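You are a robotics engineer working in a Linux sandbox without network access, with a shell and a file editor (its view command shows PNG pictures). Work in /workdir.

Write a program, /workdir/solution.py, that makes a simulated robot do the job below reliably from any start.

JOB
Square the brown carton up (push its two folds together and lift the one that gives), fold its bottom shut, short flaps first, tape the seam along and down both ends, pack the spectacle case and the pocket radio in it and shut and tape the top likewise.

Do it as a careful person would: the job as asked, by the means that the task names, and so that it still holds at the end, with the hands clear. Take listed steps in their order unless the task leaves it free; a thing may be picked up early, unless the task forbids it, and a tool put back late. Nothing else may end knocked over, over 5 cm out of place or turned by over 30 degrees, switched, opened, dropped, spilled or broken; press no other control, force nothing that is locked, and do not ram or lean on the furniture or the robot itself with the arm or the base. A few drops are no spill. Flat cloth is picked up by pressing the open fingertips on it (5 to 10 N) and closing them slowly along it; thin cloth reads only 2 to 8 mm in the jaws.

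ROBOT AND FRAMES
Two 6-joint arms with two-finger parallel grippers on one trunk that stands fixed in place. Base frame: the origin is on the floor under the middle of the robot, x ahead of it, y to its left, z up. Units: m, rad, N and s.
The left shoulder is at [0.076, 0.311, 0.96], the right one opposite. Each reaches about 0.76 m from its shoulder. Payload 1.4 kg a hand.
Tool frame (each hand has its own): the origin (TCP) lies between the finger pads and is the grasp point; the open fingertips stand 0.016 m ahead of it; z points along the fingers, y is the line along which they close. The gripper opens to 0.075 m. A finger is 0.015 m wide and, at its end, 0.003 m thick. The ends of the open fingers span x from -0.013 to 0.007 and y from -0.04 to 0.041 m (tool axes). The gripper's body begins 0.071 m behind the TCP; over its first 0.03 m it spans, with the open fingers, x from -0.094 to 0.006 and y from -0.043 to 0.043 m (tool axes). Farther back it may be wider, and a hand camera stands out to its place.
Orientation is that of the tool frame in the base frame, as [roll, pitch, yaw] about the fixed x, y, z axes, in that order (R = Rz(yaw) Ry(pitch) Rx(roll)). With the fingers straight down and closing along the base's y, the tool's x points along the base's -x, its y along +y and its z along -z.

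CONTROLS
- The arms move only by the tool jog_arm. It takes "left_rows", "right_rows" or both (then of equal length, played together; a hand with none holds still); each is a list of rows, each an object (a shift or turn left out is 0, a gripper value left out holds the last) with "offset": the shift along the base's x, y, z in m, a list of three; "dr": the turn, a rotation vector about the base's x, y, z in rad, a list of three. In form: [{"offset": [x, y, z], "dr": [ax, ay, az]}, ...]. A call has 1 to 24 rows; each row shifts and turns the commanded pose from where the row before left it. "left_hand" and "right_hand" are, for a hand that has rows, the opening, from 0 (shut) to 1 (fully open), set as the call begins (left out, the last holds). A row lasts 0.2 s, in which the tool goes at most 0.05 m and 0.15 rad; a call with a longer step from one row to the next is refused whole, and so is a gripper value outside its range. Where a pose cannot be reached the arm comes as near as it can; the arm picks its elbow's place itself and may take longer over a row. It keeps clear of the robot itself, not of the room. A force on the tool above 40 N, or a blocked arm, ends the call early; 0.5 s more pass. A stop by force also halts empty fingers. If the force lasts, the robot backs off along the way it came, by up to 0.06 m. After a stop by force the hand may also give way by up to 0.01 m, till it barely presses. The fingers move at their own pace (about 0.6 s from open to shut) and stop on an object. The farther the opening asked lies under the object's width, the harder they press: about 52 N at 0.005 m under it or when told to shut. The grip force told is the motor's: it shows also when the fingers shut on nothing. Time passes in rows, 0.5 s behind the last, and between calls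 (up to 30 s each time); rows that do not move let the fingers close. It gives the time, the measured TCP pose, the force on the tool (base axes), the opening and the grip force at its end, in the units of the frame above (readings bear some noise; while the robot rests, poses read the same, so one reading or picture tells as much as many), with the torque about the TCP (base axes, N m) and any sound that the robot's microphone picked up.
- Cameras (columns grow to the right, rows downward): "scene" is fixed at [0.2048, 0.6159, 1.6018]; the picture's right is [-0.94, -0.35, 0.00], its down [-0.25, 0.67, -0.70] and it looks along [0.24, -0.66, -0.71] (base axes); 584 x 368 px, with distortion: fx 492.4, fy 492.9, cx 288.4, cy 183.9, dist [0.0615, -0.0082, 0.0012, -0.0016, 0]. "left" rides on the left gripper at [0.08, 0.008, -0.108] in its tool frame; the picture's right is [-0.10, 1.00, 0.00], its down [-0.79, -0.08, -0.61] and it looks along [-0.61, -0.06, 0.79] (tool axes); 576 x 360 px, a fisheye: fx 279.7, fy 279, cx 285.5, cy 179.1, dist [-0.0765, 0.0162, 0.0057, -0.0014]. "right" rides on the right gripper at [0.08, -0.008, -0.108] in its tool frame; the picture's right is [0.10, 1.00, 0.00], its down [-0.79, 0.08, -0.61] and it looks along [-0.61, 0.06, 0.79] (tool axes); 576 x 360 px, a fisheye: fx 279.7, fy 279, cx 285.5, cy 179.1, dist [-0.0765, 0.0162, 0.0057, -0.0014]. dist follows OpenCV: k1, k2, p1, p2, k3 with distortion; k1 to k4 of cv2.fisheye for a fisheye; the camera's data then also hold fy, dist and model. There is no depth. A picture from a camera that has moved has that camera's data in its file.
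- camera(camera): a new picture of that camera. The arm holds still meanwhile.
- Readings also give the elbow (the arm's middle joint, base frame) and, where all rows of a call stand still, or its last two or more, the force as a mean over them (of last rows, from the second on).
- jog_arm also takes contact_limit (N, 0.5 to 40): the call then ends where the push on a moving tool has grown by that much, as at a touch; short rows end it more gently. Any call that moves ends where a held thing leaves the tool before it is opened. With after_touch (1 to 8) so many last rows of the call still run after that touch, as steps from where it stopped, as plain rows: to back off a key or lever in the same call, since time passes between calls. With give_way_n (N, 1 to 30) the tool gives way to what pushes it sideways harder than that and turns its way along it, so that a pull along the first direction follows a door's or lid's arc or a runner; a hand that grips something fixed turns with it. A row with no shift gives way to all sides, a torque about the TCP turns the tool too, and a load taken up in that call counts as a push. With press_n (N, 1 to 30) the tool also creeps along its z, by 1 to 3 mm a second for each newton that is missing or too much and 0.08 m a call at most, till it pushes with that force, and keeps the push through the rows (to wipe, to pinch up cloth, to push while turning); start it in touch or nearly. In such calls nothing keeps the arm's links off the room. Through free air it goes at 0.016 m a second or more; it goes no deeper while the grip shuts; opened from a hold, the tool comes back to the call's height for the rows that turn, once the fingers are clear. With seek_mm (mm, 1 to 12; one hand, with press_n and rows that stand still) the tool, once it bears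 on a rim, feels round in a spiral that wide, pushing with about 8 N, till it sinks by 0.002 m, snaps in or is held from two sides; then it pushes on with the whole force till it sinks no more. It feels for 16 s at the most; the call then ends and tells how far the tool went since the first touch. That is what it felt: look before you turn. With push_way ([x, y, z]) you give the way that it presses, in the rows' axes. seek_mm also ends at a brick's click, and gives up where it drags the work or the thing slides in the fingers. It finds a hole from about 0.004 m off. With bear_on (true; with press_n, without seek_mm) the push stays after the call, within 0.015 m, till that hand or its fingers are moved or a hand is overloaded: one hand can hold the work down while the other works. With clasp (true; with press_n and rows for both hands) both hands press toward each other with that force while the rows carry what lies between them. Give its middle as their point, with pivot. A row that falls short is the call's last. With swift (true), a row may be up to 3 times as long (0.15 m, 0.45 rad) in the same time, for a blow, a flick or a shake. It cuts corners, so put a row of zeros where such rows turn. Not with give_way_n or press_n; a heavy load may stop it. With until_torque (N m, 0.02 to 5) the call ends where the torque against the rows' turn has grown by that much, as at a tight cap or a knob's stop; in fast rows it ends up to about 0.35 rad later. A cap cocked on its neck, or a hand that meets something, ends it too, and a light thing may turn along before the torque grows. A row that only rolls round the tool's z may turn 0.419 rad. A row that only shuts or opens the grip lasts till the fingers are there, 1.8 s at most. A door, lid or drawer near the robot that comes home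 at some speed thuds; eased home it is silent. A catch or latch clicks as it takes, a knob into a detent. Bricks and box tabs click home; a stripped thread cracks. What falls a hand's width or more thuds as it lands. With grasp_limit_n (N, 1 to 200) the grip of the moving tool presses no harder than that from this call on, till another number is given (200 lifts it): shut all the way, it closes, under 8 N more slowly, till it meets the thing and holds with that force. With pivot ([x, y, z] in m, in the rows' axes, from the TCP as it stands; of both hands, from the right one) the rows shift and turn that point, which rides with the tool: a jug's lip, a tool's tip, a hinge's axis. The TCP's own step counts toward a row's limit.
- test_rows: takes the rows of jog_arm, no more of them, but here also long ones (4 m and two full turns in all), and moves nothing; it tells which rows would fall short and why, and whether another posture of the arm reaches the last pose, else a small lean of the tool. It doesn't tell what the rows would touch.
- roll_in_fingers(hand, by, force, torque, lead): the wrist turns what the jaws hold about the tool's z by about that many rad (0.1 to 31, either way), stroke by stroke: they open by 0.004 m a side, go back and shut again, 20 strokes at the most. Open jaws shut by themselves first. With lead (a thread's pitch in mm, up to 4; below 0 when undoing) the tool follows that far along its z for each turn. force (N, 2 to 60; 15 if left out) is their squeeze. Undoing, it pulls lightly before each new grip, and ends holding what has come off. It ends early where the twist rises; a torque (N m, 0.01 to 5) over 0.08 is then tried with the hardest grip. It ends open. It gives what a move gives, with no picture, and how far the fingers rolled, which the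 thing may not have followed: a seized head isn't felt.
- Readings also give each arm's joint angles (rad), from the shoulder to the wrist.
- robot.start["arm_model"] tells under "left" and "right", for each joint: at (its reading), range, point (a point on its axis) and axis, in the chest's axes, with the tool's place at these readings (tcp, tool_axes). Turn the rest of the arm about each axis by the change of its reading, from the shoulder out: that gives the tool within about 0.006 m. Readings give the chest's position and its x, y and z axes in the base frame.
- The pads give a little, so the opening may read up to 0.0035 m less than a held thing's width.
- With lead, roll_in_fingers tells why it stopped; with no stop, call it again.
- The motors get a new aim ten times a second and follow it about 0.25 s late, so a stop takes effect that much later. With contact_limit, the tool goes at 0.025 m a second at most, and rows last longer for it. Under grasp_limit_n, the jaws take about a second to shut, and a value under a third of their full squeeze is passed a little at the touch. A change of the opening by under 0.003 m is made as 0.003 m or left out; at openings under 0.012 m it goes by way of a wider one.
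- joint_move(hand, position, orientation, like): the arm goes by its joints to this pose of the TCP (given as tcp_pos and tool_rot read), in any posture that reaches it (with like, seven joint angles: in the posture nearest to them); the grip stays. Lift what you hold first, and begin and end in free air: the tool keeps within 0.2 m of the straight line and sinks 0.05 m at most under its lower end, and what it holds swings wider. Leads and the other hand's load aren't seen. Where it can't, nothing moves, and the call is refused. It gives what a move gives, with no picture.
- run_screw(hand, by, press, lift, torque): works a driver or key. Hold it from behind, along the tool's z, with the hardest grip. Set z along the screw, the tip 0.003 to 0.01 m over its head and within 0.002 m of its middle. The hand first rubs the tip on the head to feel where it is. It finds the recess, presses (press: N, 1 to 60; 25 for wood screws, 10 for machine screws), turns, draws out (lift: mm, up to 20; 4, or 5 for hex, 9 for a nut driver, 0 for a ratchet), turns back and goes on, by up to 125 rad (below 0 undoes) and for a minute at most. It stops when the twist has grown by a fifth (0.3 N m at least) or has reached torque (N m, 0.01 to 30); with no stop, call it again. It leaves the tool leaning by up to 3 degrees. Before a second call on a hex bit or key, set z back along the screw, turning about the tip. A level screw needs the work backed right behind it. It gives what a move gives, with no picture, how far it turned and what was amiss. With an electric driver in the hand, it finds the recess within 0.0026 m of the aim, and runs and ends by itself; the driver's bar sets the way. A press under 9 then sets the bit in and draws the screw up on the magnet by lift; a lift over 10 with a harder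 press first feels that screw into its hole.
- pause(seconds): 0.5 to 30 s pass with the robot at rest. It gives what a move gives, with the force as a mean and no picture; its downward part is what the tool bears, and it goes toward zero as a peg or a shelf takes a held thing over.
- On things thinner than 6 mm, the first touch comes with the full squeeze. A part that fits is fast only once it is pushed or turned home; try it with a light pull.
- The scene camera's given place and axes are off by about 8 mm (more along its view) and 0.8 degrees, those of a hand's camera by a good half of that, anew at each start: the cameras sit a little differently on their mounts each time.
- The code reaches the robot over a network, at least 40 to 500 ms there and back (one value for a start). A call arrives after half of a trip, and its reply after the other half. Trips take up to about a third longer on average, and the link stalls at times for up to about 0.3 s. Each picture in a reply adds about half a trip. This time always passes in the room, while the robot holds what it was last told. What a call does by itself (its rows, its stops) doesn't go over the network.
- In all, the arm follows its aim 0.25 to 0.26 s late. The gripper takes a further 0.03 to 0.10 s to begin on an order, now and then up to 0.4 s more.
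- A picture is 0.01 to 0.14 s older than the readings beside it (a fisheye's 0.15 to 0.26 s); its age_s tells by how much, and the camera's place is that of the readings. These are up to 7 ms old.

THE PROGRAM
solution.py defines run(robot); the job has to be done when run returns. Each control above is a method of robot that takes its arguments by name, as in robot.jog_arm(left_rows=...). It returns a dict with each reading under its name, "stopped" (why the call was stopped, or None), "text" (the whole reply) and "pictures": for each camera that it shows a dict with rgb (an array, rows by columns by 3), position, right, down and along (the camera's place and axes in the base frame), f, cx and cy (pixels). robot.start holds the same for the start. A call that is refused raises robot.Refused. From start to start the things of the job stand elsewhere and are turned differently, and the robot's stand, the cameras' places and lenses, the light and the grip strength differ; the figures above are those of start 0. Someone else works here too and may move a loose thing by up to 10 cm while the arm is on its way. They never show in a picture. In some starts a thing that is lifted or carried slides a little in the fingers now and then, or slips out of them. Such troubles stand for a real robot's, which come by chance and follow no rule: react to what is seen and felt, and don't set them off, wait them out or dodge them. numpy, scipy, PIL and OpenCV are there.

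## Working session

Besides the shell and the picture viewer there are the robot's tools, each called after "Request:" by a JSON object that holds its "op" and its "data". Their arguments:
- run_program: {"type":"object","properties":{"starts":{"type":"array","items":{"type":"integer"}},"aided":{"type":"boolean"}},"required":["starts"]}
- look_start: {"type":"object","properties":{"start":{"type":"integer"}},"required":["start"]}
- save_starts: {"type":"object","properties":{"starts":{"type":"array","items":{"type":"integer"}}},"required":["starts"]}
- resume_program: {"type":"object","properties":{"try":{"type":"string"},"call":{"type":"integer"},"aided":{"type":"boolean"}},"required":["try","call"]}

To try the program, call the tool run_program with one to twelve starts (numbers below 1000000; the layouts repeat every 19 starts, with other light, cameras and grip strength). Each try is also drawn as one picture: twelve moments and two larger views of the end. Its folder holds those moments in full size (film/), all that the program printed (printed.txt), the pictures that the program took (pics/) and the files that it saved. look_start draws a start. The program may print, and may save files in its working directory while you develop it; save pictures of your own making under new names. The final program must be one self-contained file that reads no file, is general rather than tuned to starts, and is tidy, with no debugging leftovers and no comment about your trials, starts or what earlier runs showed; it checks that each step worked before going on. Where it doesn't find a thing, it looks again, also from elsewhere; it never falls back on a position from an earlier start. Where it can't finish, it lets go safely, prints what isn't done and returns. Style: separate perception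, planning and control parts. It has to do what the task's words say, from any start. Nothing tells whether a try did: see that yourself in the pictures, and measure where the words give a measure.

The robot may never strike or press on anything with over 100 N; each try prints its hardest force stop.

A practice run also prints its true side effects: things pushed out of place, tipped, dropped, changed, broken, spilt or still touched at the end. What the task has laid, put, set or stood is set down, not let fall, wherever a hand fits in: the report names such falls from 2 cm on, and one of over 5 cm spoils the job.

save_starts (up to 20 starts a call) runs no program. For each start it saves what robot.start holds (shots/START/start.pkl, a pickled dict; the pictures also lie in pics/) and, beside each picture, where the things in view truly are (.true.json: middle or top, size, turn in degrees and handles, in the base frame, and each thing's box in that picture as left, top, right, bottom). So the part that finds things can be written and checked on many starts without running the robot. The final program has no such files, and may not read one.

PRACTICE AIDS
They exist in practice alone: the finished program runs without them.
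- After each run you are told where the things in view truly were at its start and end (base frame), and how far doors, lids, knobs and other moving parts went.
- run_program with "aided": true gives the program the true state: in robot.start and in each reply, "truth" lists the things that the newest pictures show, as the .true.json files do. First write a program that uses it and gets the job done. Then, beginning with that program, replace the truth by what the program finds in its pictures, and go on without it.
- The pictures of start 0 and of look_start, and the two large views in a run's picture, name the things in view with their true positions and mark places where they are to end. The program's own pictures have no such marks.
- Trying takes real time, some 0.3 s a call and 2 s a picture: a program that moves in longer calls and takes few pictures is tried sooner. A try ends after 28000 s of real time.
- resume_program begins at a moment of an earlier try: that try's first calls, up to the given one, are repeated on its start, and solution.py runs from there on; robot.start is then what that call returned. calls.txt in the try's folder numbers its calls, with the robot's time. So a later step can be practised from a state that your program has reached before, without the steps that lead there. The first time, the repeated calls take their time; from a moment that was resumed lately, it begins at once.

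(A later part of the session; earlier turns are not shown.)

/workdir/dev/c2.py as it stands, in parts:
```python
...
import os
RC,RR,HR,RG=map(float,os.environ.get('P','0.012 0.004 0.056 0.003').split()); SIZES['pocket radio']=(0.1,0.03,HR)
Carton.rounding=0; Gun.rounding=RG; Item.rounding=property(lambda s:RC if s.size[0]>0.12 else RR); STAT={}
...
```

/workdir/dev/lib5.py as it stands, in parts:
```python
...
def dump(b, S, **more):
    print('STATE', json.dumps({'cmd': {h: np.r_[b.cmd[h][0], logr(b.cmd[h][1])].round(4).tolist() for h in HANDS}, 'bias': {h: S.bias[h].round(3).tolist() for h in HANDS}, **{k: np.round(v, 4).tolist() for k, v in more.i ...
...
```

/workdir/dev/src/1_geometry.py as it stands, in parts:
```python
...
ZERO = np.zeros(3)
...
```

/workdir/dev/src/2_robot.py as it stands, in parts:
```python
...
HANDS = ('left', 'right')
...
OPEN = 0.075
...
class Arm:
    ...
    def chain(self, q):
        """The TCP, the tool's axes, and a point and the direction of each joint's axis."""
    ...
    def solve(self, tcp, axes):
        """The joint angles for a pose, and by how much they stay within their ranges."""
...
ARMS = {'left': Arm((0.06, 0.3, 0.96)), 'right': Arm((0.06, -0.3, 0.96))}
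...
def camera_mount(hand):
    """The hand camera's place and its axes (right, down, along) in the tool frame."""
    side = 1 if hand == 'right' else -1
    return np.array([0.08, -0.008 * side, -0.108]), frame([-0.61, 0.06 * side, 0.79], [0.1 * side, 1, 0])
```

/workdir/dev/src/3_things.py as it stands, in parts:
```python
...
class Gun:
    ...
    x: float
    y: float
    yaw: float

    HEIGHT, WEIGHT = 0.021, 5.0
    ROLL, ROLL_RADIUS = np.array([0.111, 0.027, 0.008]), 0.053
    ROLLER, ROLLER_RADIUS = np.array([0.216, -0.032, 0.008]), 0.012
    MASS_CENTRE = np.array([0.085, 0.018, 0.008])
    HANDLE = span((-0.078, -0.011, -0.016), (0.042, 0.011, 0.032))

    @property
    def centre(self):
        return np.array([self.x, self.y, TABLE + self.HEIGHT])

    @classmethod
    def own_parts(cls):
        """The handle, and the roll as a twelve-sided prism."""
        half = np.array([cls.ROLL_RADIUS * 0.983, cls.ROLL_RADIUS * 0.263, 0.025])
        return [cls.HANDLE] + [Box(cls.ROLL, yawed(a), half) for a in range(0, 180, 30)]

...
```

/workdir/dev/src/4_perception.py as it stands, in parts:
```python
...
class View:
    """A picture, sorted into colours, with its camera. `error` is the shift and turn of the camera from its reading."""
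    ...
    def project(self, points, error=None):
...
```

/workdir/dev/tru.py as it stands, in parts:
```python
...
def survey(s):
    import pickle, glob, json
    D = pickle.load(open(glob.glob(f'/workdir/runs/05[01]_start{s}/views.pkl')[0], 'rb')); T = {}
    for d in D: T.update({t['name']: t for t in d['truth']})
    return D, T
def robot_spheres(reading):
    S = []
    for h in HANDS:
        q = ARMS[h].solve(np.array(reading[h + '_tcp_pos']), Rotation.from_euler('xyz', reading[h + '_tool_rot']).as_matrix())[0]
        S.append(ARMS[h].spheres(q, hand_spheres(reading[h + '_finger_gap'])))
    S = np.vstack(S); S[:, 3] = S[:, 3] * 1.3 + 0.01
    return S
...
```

```bash
cd /workdir/dev; sed -i 's/HANDLE = span((-0.078, -0.011, -0.016), (0.042, 0.011, 0.032))/HANDLE = span((-0.079, -0.011, -0.007), (0.043, 0.011, 0.023))/; s/cls.ROLL_RADIUS \* 0.263, 0.025\]/cls.ROLL_RADIUS * 0.263 + 0.002, 0.026]/' src/3_things.py; sed -i "s/0.012 0.004 0.056 0.003/0.0115 0.004 0.057 0.003/" c2.py; python c2.py 0 1 2 3 4 5 6 7 8 9; cat > c3.py <<'E'
import sys,pickle
for f in ('src/1_geometry.py','src/2_robot.py'): exec(open(f).read())
np.set_printoptions(precision=1,suppress=True,linewidth=200)
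out=pickle.load(open('/tmp/cams.pkl','rb'))
def cr(v): return np.cross(np.eye(3),v)
def build(model,P,w,R,tcp,place):
    about_tcp=lambda A: np.vstack([np.cross(A.T,place-tcp).T,A]); shift=lambda A: np.vstack([A,0*A])
    mount=np.kron(np.eye(2),R); ms=[.003]*3+[.005]*3
    J=np.vstack([np.cross(w,place-P).T,w.T])
    if model=='joint': return np.hstack([J,mount]),[.01]*3+[.04]*3+ms
    if model=='tool': return np.hstack([about_tcp(R),shift(np.eye(3)),mount]),[.04]*3+[.004]*3+ms
    if model=='base': return np.hstack([about_tcp(np.eye(3)),shift(np.eye(3)),mount]),[.04]*3+[.004]*3+ms
    if model=='jrot': return np.hstack([about_tcp(w[3:].T),shift(np.eye(3)),mount]),[.04]*3+[.004]*3+ms
    if model=='none': return np.hstack([mount]),[1e-6]*6
for model in ('none','joint','tool','base','jrot'):
  RES=[]
  for s,V in out.items():
    for h in HANDS:
        A=[];b=[];W=[];lev=[];Q=[]
        for n,rd,place,axes,e,C,rms in V:
            if n!=h or rms>0.8 or np.sqrt(np.trace(C[:3,:3]))>0.005: continue
            tcp=np.array(rd[h+'_tcp_pos']); R=Rotation.from_euler('xyz',rd[h+'_tool_rot']).as_matrix(); q=ARMS[h].solve(tcp,R)[0]; _,_,P,w=ARMS[h].chain(q)
            a,sig=build(model,P,w,R,tcp,place); A.append(a); b.append(e); W.append(np.linalg.inv(C+np.diag([.002**2]*3+[.005**2]*3))); lev.append(tcp-place); Q.append(q)
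        if len(A)<3: continue
        sig=np.array(sig)
        for k in range(len(A)):
            I=[i for i in range(len(A)) if i!=k]; x=np.linalg.solve(sum(A[i].T@W[i]@A[i] for i in I)+np.diag(sig**-2),sum(A[i].T@W[i]@b[i] for i in I)); r=b[k]-A[k]@x
            RES.append(np.r_[1000*(r[:3]+np.cross(r[3:],lev[k])),np.degrees(r[3:])])
        if model=='tool':
            t=np.array([y[:3]+np.cross(y[3:],l) for y,l in zip(b,lev)]); print(s,h[0],len(A),'rot',np.degrees(x[:3]),'tcp mean',1000*t.mean(0),'sd',1000*t.std(0))
  RES=np.array(RES); print(model,len(RES),'LOO rms',np.sqrt((RES**2).mean(0)),'robust',1.48*np.median(abs(RES),0))
E
python c3.py
```

```text
{'blue low': '0.9/2.2', 'blue side': '0.6/1.7', 'blue top': '-0.2/1.9', 'bright0 low': '-1.0/2.0', 'bright0 side': '-0.4/3.3', 'bright0 top': '-1.0/1.7', 'bright1 low': '1.7/2.1', 'bright1 side': '0.8/2.7', 'bright1 top': '-1.0/2.1', 'brown end': '0.4/1.0', 'brown long': '0.2/0.8', 'red low': '-0.1/1.6', 'red side': '-0.2/1.3', 'red top': '-0.3/1.7'}
none 96 LOO rms [5.8 5.9 6.4 1.7 2.1 2.2] robust [6.5 5.7 6.6 1.3 2.  2. ]
joint 96 LOO rms [3.8 3.8 3.  0.5 0.5 0.3] robust [2.8 3.2 3.3 0.5 0.5 0.3]
0 l 5 rot [-1.4 -0.7  1.2] tcp mean [-7.6  5.8 -3.8] sd [3.2 1.8 2.7]
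0 r 4 rot [-2.   3.6  4.8] tcp mean [-2.8  4.8 -4. ] sd [3.8 6.  5.5]
1 l 5 rot [0.5 0.5 0.9] tcp mean [ 1.4  6.3 -9.7] sd [1.5 1.9 3. ]
1 r 5 rot [ 0.4 -0.  -1.8] tcp mean [ 4.8  1.6 -1.6] sd [1.2 2.3 1.8]
2 l 5 rot [-0.4 -1.2  0.3] tcp mean [-8.1  4.3 -5.5] sd [1.6 1.6 1.7]
2 r 5 rot [ 1.8 -1.4  1.3] tcp mean [-9.5 -7.1  5.2] sd [3.  4.9 3.2]
3 l 5 rot [-1.5 -1.5  1.4] tcp mean [-5.8 -0.9 -6.5] sd [1.2 2.7 1. ]
3 r 5 rot [ 1.   0.6 -2.7] tcp mean [-2.2  0.2 -2.7] sd [0.6 1.4 2.7]
4 l 5 rot [-1.5 -0.2 -2.5] tcp mean [ 1.7  4.7 -3.9] sd [0.9 1.8 2.8]
4 r 5 rot [-2.2  0.8  4.8] tcp mean [ 3.5  7.6 -7.9] sd [4.3 7.5 5.9]
5 l 4 rot [ 0.5 -0.6 -0.1] tcp mean [-5.6  0.5  3.5] sd [2.  2.4 2. ]
5 r 5 rot [-1.3 -0.6  1.4] tcp mean [-3.2  7.3 -5.1] sd [4.4 3.3 4.7]
6 l 5 rot [0.1 0.9 3.6] tcp mean [  2.1  -2.9 -11.2] sd [5.1 3.6 3.6]
6 r 5 rot [ 0.8 -1.7  1.2] tcp mean [5.2 4.5 0.6] sd [1.4 2.4 1.9]
7 l 5 rot [-2.6  1.2  3.7] tcp mean [ 1.2  4.9 -8. ] sd [1.8 2.2 3.6]
7 r 5 rot [-0.7  0.4 -0. ] tcp mean [-3.9  0.3  0.7] sd [2.  3.6 1.5]
8 l 4 rot [-0.7  2.5  0.6] tcp mean [ 2.6  9.8 -3.1] sd [2.7 3.2 4.5]
8 r 5 rot [ 0.7 -0.7  4.3] tcp mean [-8.1 -0.3  4.8] sd [5.3 4.2 2.4]
9 l 4 rot [-1.5 -1.7 -0.8] tcp mean [-5.7  2.   5.4] sd [2.7 3.7 0.7]
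9 r 5 rot [ 0.3 -0.  -2.1] tcp mean [ 2.3  1.  -2.5] sd [2.1 1.4 1.3]
tool 96 LOO rms [2.8 4.3 3.5 1.3 1.2 0.6] robust [1.9 3.  3.  0.8 1.  0.6]
base 96 LOO rms [2.8 4.3 3.4 1.  0.9 0.4] robust [2.2 2.8 3.1 0.7 0.8 0.2]
jrot 96 LOO rms [2.8 4.3 3.5 0.5 0.4 0.3] robust [2.5 2.8 3.2 0.5 0.4 0.3]
```

```bash
cd /workdir/dev; python - <<'E'
s=open('c3.py').read()
s=s.replace("    if model=='none'","""    if model=='jwide': return np.hstack([J,mount]),[.01,.03,.04,.06,.03,.04]+ms
    if model=='jmid': return np.hstack([J,mount]),[.01,.015,.02,.04,.025,.04]+ms
    if model=='mixed': return np.hstack([J,about_tcp(w[3:].T),mount]),[.01]*3+[.02]*3+[.03]*3+ms
    if model=='mixed2': return np.hstack([J,about_tcp(w[3:].T),shift(np.eye(3)),mount]),[.005]*3+[.02]*3+[.03]*3+[.003]*3+ms
    if model=='joint2': return np.hstack([J,shift(np.eye(3)),mount]),[.01]*3+[.04]*3+[.003]*3+ms
    if model=='joint3': return np.hstack([J,shift(R),mount]),[.01]*3+[.04]*3+[.005]*3+ms
    if model=='none'""")
s=s.replace("('none','joint','tool','base','jrot')","('joint','jwide','jmid','mixed','mixed2','joint2','joint3')").replace("if model=='tool':\n            t=np.array([y[:3]+np.cross(y[3:],l) for y,l in zip(b,lev)]); print(s,h[0],len(A),'rot',np.degrees(x[:3]),","if model=='jwide':\n            t=np.array([y[:3]+np.cross(y[3:],l) for y,l in zip(b,lev)]); x=np.linalg.solve(sum(a.T@w@a for a,w in zip(A,W))+np.diag(sig**-2),sum(a.T@w@y for a,w,y in zip(A,W,b))); print(s,h[0],len(A),np.degrees(x[:6]),1000*x[6:9],")
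open('c3.py','w').write(s)
E
python c3.py
```

```text
joint 96 LOO rms [3.8 3.8 3.  0.5 0.5 0.3] robust [2.8 3.2 3.3 0.5 0.5 0.3]
0 l 5 [-0.5 -1.3  2.7 -1.7  1.3  0.6] [ 6.6 -1.  -1.1] tcp mean [-7.6  5.8 -3.8] sd [3.2 1.8 2.7]
0 r 4 [-0.3  2.2 -2.6  5.1  0.7  3.9] [-5.8 -1.9  4. ] tcp mean [-2.8  4.8 -4. ] sd [3.8 6.  5.5]
1 l 5 [ 0.7  0.2  1.1 -0.6 -0.8  1.6] [1.5 2.6 2.3] tcp mean [ 1.4  6.3 -9.7] sd [1.5 1.9 3. ]
1 r 5 [ 0.3 -0.3  0.7 -1.5 -0.6 -1.2] [-2.7 -0.2  0.7] tcp mean [ 4.8  1.6 -1.6] sd [1.2 2.3 1.8]
2 l 5 [ 0.2 -1.6  3.3 -2.7  0.2  0.2] [ 7.  -3.5  0.5] tcp mean [-8.1  4.3 -5.5] sd [1.6 1.6 1.7]
2 r 5 [-0.2 -3.   3.5 -4.1 -0.9  1.9] [ 9.5  0.7 -5.5] tcp mean [-9.5 -7.1  5.2] sd [3.  4.9 3.2]
3 l 5 [-0.6 -0.7  2.2 -2.6  1.6  0.6] [ 6.3 -4.7  1.3] tcp mean [-5.8 -0.9 -6.5] sd [1.2 2.7 1. ]
3 r 5 [ 0.9 -0.6  1.4 -1.2 -2.1 -1.6] [ 0.7  0.6 -0.1] tcp mean [-2.2  0.2 -2.7] sd [0.6 1.4 2.7]
4 l 5 [-0.  -1.2  2.3 -1.4  1.5 -2.6] [-1.5  2.4  1.7] tcp mean [ 1.7  4.7 -3.9] sd [0.9 1.8 2.8]
4 r 5 [-0.2  1.8 -2.5  4.2  1.5  3.8] [-6.9 -2.4 11.1] tcp mean [ 3.5  7.6 -7.9] sd [4.3 7.5 5.9]
5 l 4 [ 0.3 -1.1  1.4 -0.7 -0.7  0.1] [ 0.7 -3.4 -2.1] tcp mean [-5.6  0.5  3.5] sd [2.  2.4 2. ]
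5 r 5 [-0.1  0.2 -0.   0.8  1.2  1. ] [-0.7  4.3  5. ] tcp mean [-3.2  7.3 -5.1] sd [4.4 3.3 4.7]
6 l 5 [ 0.4  0.7  0.3  0.7 -0.8  4.1] [-6.4 -3.9  6.5] tcp mean [  2.1  -2.9 -11.2] sd [5.1 3.6 3.6]
6 r 5 [ 0.2 -1.1  1.2 -2.2  0.   1.7] [-2.5  0.9  2.4] tcp mean [5.2 4.5 0.6] sd [1.4 2.4 1.9]
7 l 5 [-0.6  1.2 -1.1  2.2  2.5  3.4] [-0.5 -0.5  3.4] tcp mean [ 1.2  4.9 -8. ] sd [1.8 2.2 3.6]
7 r 5 [ 0.4  0.4 -1.1  2.2 -0.4  0.1] [ 3.2 -0.8  1.5] tcp mean [-3.9  0.3  0.7] sd [2.  3.6 1.5]
8 l 4 [ 0.4  0.9 -0.9  3.2  0.8  1.3] [-5.5  2.4 -0.4] tcp mean [ 2.6  9.8 -3.1] sd [2.7 3.2 4.5]
8 r 5 [-0.5 -1.4  1.5 -1.4  0.1  4.1] [ 1.3  3.5 -4.9] tcp mean [-8.1 -0.3  4.8] sd [5.3 4.2 2.4]
9 l 4 [-0.2 -1.4  1.7 -2.   1.1 -1.2] [ 5.7 -2.4 -4.4] tcp mean [-5.7  2.   5.4] sd [2.7 3.7 0.7]
9 r 5 [ 0.7  0.   0.2 -0.3 -1.  -1.4] [ 0.2 -1.   2.1] tcp mean [ 2.3  1.  -2.5] sd [2.1 1.4 1.3]
jwide 96 LOO rms [3.4 3.6 3.3 0.5 0.4 0.3] robust [2.9 2.8 3.5 0.5 0.3 0.3]
jmid 96 LOO rms [3.5 3.6 3.1 0.5 0.5 0.3] robust [2.8 2.8 3.4 0.5 0.4 0.3]
mixed 96 LOO rms [3.1 3.7 2.7 0.5 0.4 0.3] robust [2.7 2.6 2.6 0.5 0.4 0.3]
mixed2 96 LOO rms [2.8 3.2 2.7 0.5 0.4 0.3] robust [2.6 2.1 2.6 0.5 0.3 0.3]
joint2 96 LOO rms [2.9 2.7 2.6 0.5 0.4 0.3] robust [2.3 2.3 2.4 0.5 0.3 0.3]
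joint3 96 LOO rms [3.5 4.4 3.  0.5 0.5 0.3] robust [3.  2.7 3.1 0.5 0.4 0.3]
```

```bash
cd /workdir/dev; cat > c4.py <<'E'
import sys,pickle
for f in ('src/1_geometry.py','src/2_robot.py','src/3_things.py','src/4_perception.py','tru.py'): exec(open(f).read())
np.set_printoptions(precision=1,suppress=True,linewidth=200)
ims=[]
for s in range(10):
    D,T=survey(s)
    for k in (0,1,3,4):
        d=D[k]; h=d['name']; v=View(d['picture'],robot_spheres(d['reading'])); rd=d['reading']; g=rd[h+'_finger_gap']
        tcp=np.array(rd[h+'_tcp_pos']); R=Rotation.from_euler('xyz',rd[h+'_tool_rot']).as_matrix()
        P=v.project(tcp+np.array([[x,sg*(g/2+y),0.016] for x in (0.007,-0.013) for y in (0,0.003) for sg in (-1,1)])@R.T)
        for c in ([P.mean(0)] if g<0.01 else [P[::2].mean(0),P[1::2].mean(0)]):
            c=np.round(c).astype(int); I=cv2.resize(d['picture']['rgb'][c[1]-30:c[1]+30,c[0]-20:c[0]+20,::-1],None,fx=3,fy=3,interpolation=cv2.INTER_CUBIC); I=np.uint8(255*(I/255)**0.6)
            for p in P: cv2.circle(I,tuple(np.round((p-c+[20.5,30.5])*3).astype(int)),2,(0,0,255),-1)
            ims.append(I)
cv2.imwrite('/workdir/pics/a.png',np.vstack([np.hstack(ims[i:i+12]) for i in range(0,60,12)]))
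E
python c4.py
```

```text
(no output)
```

View /workdir/pics/a.png

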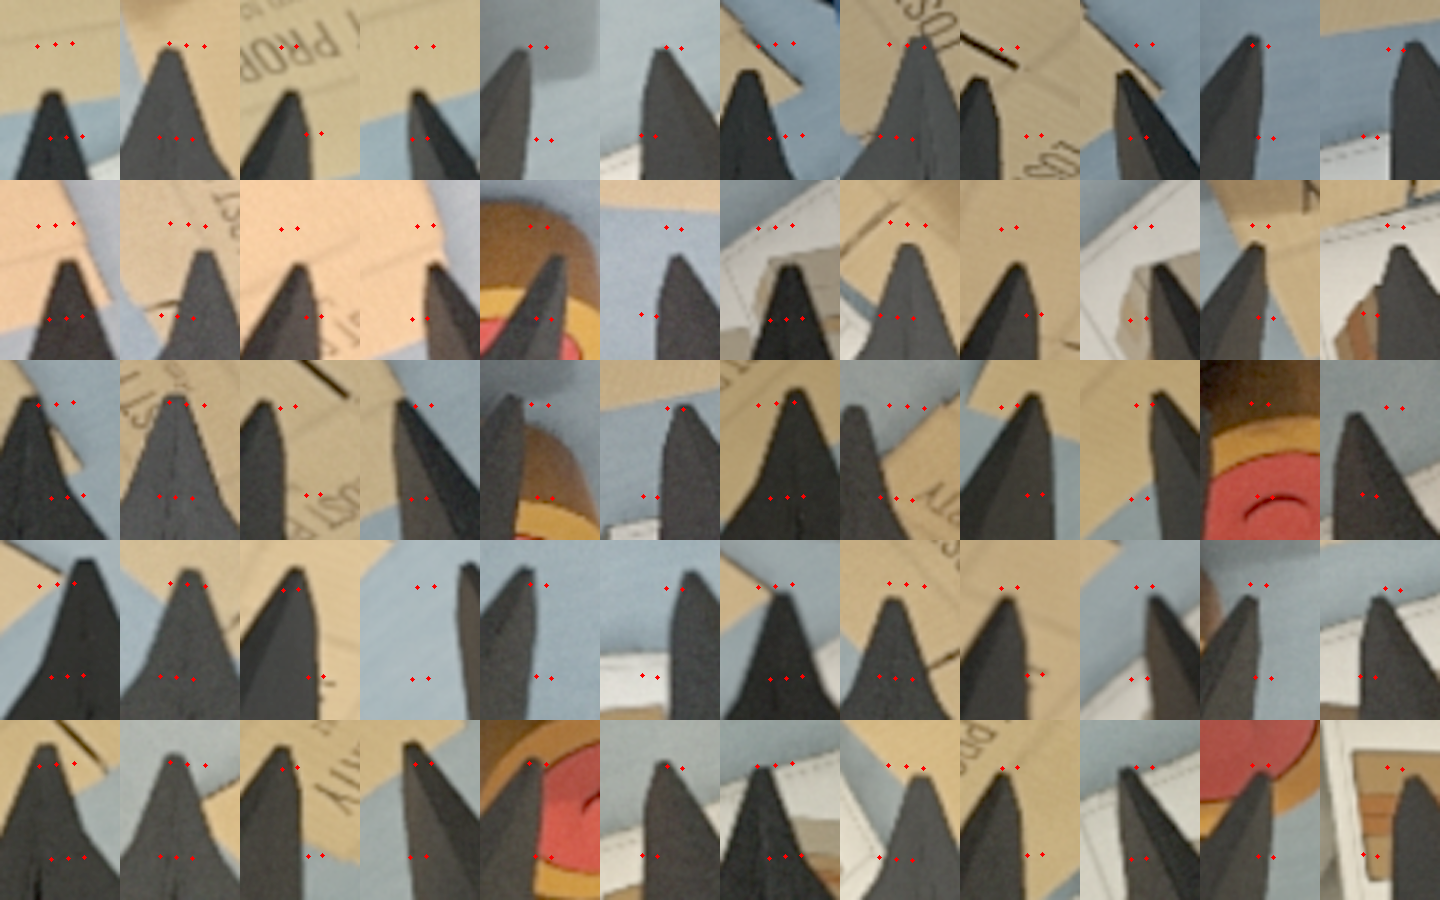

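```bash
cd /workdir/dev; cat >> src/4_perception.py <<'E'
def mount_shift(hand, views):
    """How far the hand's camera sits off its nominal place, in the tool frame, told by where it sees the open tips."""
    place, axes = camera_mount(hand)
    view, dark = views[0], np.min([view.colours['dark'] for view in views], 0)
    wedge = np.array([(0.005, 0, 0.016), (0.005, 0.002, 0.016), (-0.01, 0.003, 0.016), (0.007, 0, -0.01),
                      (-0.034, 0, -0.01), (-0.034, 0.009, -0.01), (0.007, 0.009, -0.01)])

    def pixels(points, shift=ZERO):
        return view.project(view.place + (points - place - shift) @ axes @ view.read_axes.T)

    slopes, offsets = [np.eye(3) / 0.004], [ZERO]
    for side in (-1, 1):
        finger = (wedge + [0, OPEN / 2, 0]) * [1, side, 1]
        left, top = np.round(pixels(finger[0])).astype(int) - [16, 10]
        outline = cv2.convexHull(np.round((pixels(finger) - [left, top]) * 16).astype(np.int32))
        pattern = cv2.fillConvexPoly(np.zeros((36, 33), np.uint8), outline, 255, cv2.LINE_AA, 4).astype(np.float32)
        likeness = cv2.matchTemplate(dark[top - 24:top + 60, left - 26:left + 59], pattern, cv2.TM_CCOEFF_NORMED)
        _, best, _, found = cv2.minMaxLoc(likeness)
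        if best > 0.75:
            slopes.append(np.array([pixels(finger[0], step) - pixels(finger[0]) for step in np.eye(3) / 1e3]).T * 1e3)
            offsets.append(np.subtract(found, [26, 24]))
        print('%.2f' % best, end=' ')
    return np.linalg.lstsq(np.vstack(slopes), np.concatenate(offsets), rcond=None)[0]


E
cat > c5.py <<'E'
import sys,pickle
for f in ('src/1_geometry.py','src/2_robot.py','src/3_things.py','src/4_perception.py','tru.py'): exec(open(f).read())
np.set_printoptions(precision=1,suppress=True,linewidth=200); M={}
for s in range(10):
    D,T=survey(s); st=pickle.load(open(f'/workdir/shots/{s}/start.pkl','rb'))
    for h in HANDS:
        V=[View(d['picture'],robot_spheres(d['reading'])) for d in D if d['name']==h]; v0=View(st['pictures'][h],robot_spheres(st),V[0].tint)
        M[s,h]=mount_shift(h,[V[1],V[3],v0]); print(s,h,1000*M[s,h],1000*mount_shift(h,[V[1],v0]),1000*mount_shift(h,[V[3]]))
print(1000*np.mean(list(M.values()),0),1000*np.std(list(M.values()),0)); pickle.dump(M,open('/tmp/mounts.pkl','wb'))
E
python c5.py; python - <<'E'
s=open('/workdir/dev/c3.py').read()
s=s.replace("a,sig=build","e=e-np.r_[R@M[s,h],0,0,0]; a,sig=build").replace("def cr(","M=pickle.load(open('/tmp/mounts.pkl','rb'))\ndef cr(").replace("ms=[.003]*3","ms=[.001]*3").replace("('joint','jwide','jmid','mixed','mixed2','joint2','joint3')","('none','joint','jwide','jmid','mixed2','joint2','joint4')").replace("    if model=='none'","    if model=='joint4': return np.hstack([J,shift(np.eye(3)),mount]),[.01,.02,.025,.05,.03,.04]+[.004]*3+ms\n    if model=='none'")
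open('/workdir/dev/c3.py','w').write(s)
E
python c3.py
```

```text
0.93 0.96 0.94 0.95 0.94 0.95 0 left [9.  2.6 3.8] [8.9 2.9 2.9] [7.8 2.5 2.7]
0.96 0.97 0.98 0.97 0.95 0.96 0 right [-1.   2.9  3.5] [-1.6  2.6  2.4] [-1.1  3.2  1.8]
0.95 0.91 0.95 0.88 0.95 0.96 1 left [1.6 2.7 9.1] [1.3 2.7 9.1] [1.3 2.7 6.5]
0.96 0.98 0.95 0.98 0.77 0.95 1 right [-6.  -0.5  9.5] [-6.  -0.5  9.5] [-5.4 -0.9  4.5]
0.94 0.91 0.94 0.91 1.00 0.95 2 left [ 5.5 -3.   6.3] [ 4.2 -3.4  6.9] [-9.   0.6 11.5]
0.90 0.95 0.90 0.95 0.69 0.95 2 right [ 6.6 -2.9  1.6] [ 6.6 -2.9  1.6] [ 2.5 -0.8  1.8]
0.94 0.94 0.94 0.93 0.94 1.00 3 left [ 5.2 -1.4  8.6] [ 4.9 -1.4  8.5] [-1.  -0.2 -1.1]
0.94 0.95 0.94 0.95 0.96 0.59 3 right [-0.1  0.8  7.3] [-0.1  0.8  7.3] [1.3 0.4 0.9]
0.96 0.92 0.96 0.92 0.97 0.95 4 left [-2.8  4.5  4.3] [-3.3  4.4  4.1] [-2.6  4.7  0.9]
0.96 0.96 0.90 0.96 0.89 0.93 4 right [-8.1  3.   9.9] [-8.1  3.   9.9] [-8.7  2.5  7.8]
0.90 0.97 0.92 0.96 0.94 0.96 5 left [-1.3 -4.9 -0.6] [-1.3 -4.9 -0.6] [-1.4 -4.7 -4.1]
0.97 0.95 1.00 0.95 0.97 0.72 5 right [-2.7  9.2  6.2] [ 3.   3.6 -8.8] [-0.9  9.3  1.7]
0.96 0.93 0.96 0.92 0.96 0.95 6 left [-8.2 -5.2  8. ] [-8.1 -4.9  7.1] [-8.2 -5.3  5.4]
0.96 0.97 0.96 0.97 0.97 0.93 6 right [-7.9  1.6 11.3] [-7.9  1.6 11.3] [-7.4  1.6  5. ]
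0.95 0.88 0.95 0.86 0.90 0.95 7 left [-1.3 -1.5  9.3] [-0.3  0.   5. ] [-0.1 -1.4  5.4]
0.95 0.96 0.95 0.96 0.79 0.93 7 right [2.4 2.9 1.6] [2.4 2.9 1.6] [ 1.8  2.6 -1.5]
0.97 0.95 0.97 0.93 0.96 0.96 8 left [-3.9  3.   0.2] [-4.1  2.9  0.2] [-3.7  2.4 -2.4]
0.96 0.96 0.96 0.96 0.97 0.95 8 right [-1.1  2.1  0. ] [-1.3  2.1 -0.2] [-1.4  1.5 -2.1]
0.96 0.98 0.96 0.97 0.96 0.97 9 left [ 3.3  1.8 -0.5] [ 3.   1.7 -0.6] [ 2.7  1.4 -2.6]
0.94 0.96 0.94 0.96 0.97 0.91 9 right [-1.1 -0.8  7.1] [-1.1 -0.8  7.1] [-1. -1.  4.]
[-0.6  0.8  5.3] [4.8 3.3 3.8]
none 96 LOO rms [4.2 5.2 5.1 1.7 2.1 2.2] robust [4.7 5.6 5.5 1.3 2.  2. ]
joint 96 LOO rms [3.9 3.5 3.  0.5 0.5 0.3] robust [3.6 3.3 3.2 0.5 0.4 0.3]
0 l 5 [-0.7 -1.3  1.7 -0.8  1.4  0.3] [-0.4 -0.8 -0.7] tcp mean [-4.3  0.3  2.2] sd [0.7 2.5 2.5]
0 r 4 [-0.3  2.8 -3.5  5.4  0.7  3.6] [-1.7 -1.4  0.7] tcp mean [-3.1  1.7 -1.2] sd [2.5 5.9 5.1]
1 l 5 [ 0.7 -0.4  0.9  0.2 -0.8  1.6] [-0.3  0.5 -0.6] tcp mean [-1.2  6.1 -0.8] sd [1.5 2.5 3. ]
1 r 5 [ 0.  -1.1  0.3 -0.3 -0.6 -1.5] [ 0.9 -0.1 -0.9] tcp mean [-1.7 -2.2  5.6] sd [2.  2.1 2.2]
2 l 5 [ 0.2 -2.2  3.3 -2.   0.2  0.2] [ 0.7 -0.1 -0.6] tcp mean [-4.2  4.9  1.4] sd [2.1 3.3 1.8]
2 r 5 [-0.3 -3.7  3.3 -3.2 -0.9  2. ] [ 1.8  1.  -1.5] tcp mean [-7.  -2.2  8.2] sd [0.8 4.9 1.8]
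3 l 5 [-0.8 -1.4  2.  -1.7  1.7  0.3] [ 0.5 -0.9 -0.6] tcp mean [-3.5 -0.6  2.4] sd [1.8 3.5 1.6]
3 r 5 [ 0.8 -1.   0.5  0.1 -2.1 -1.7] [ 0.5 -0.  -0.8] tcp mean [-3.6 -1.4  4.1] sd [1.4 1.4 3.2]
4 l 5 [-0.2 -1.6  2.5 -1.2  1.6 -2.8] [ 0.1 -0.2  0. ] tcp mean [-3.7  4.6 -0.3] sd [1.1 1.  2.3]
4 r 5 [-0.6  2.  -2.6  4.2  1.5  3.2] [-0.1 -1.6  1.1] tcp mean [-2.6  0.3 -0.7] sd [2.7 6.8 4.1]
5 l 4 [ 0.4 -1.4  1.9 -0.8 -0.8  0.3] [ 0.5  0.  -0.4] tcp mean [-3.9  4.5  1.6] sd [1.3 1.9 1.3]
5 r 5 [-0.5  0.3 -0.4  1.1  1.2  0.4] [ 0.7 -1.   0.3] tcp mean [-1.7 -1.   0.3] sd [1.8 2.3 2.9]
6 l 5 [ 0.5  0.2  0.8  0.7 -0.9  4.3] [-0.1  0.1  0.5] tcp mean [-1.7  6.8 -6.7] sd [2.8 2.4 3.4]
6 r 5 [-0.3 -1.9  0.9 -1.   0.1  1.2] [ 1.5 -0.2 -0.9] tcp mean [-1.9 -2.   9.1] sd [2.8 3.5 1. ]
7 l 5 [-0.5  0.5 -1.   2.8  2.4  3.6] [-0.1  0.5 -0.4] tcp mean [-0.8  8.9 -0.1] sd [1.6 1.4 4.9]
7 r 5 [ 0.2  0.6 -1.4  2.3 -0.4 -0.3] [ 0.5 -1.   0.1] tcp mean [-1.2 -0.6  3. ] sd [2.3 2.6 1.6]
8 l 4 [ 0.4  0.9 -1.1  3.4  0.8  1.2] [-0.9  0.1 -0.1] tcp mean [-2.   9.4 -3.7] sd [2.9 1.8 3.8]
8 r 5 [-0.7 -1.8  1.3 -0.8  0.   4. ] [ 0.9  0.7 -1.2] tcp mean [-7.7 -2.2  4.7] sd [4.5 3.9 2. ]
9 l 4 [-0.5 -1.9  1.8 -1.7  1.2 -1.6] [ 1.  -0.9 -0.7] tcp mean [-4.  -0.9  6.4] sd [2.2 3.7 1.1]
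9 r 5 [ 0.5 -0.3 -0.3  0.6 -1.  -1.6] [ 0.6 -0.1 -0.5] tcp mean [-0.6  0.   3.8] sd [2.7 1.3 1.3]
jwide 96 LOO rms [3.2 3.7 3.4 0.5 0.5 0.3] robust [3.1 3.1 3.8 0.5 0.3 0.3]
jmid 96 LOO rms [3.5 3.6 3.2 0.5 0.5 0.3] robust [3.3 3.3 3.4 0.5 0.4 0.3]
mixed2 96 LOO rms [2.7 3.3 2.6 0.5 0.4 0.3] robust [2.5 3.  2.6 0.5 0.3 0.3]
joint2 96 LOO rms [2.7 2.6 2.5 0.5 0.4 0.3] robust [2.1 2.7 2.4 0.5 0.3 0.3]
joint4 96 LOO rms [2.6 2.6 2.5 0.5 0.4 0.3] robust [2.1 2.7 2.5 0.5 0.3 0.3]
```

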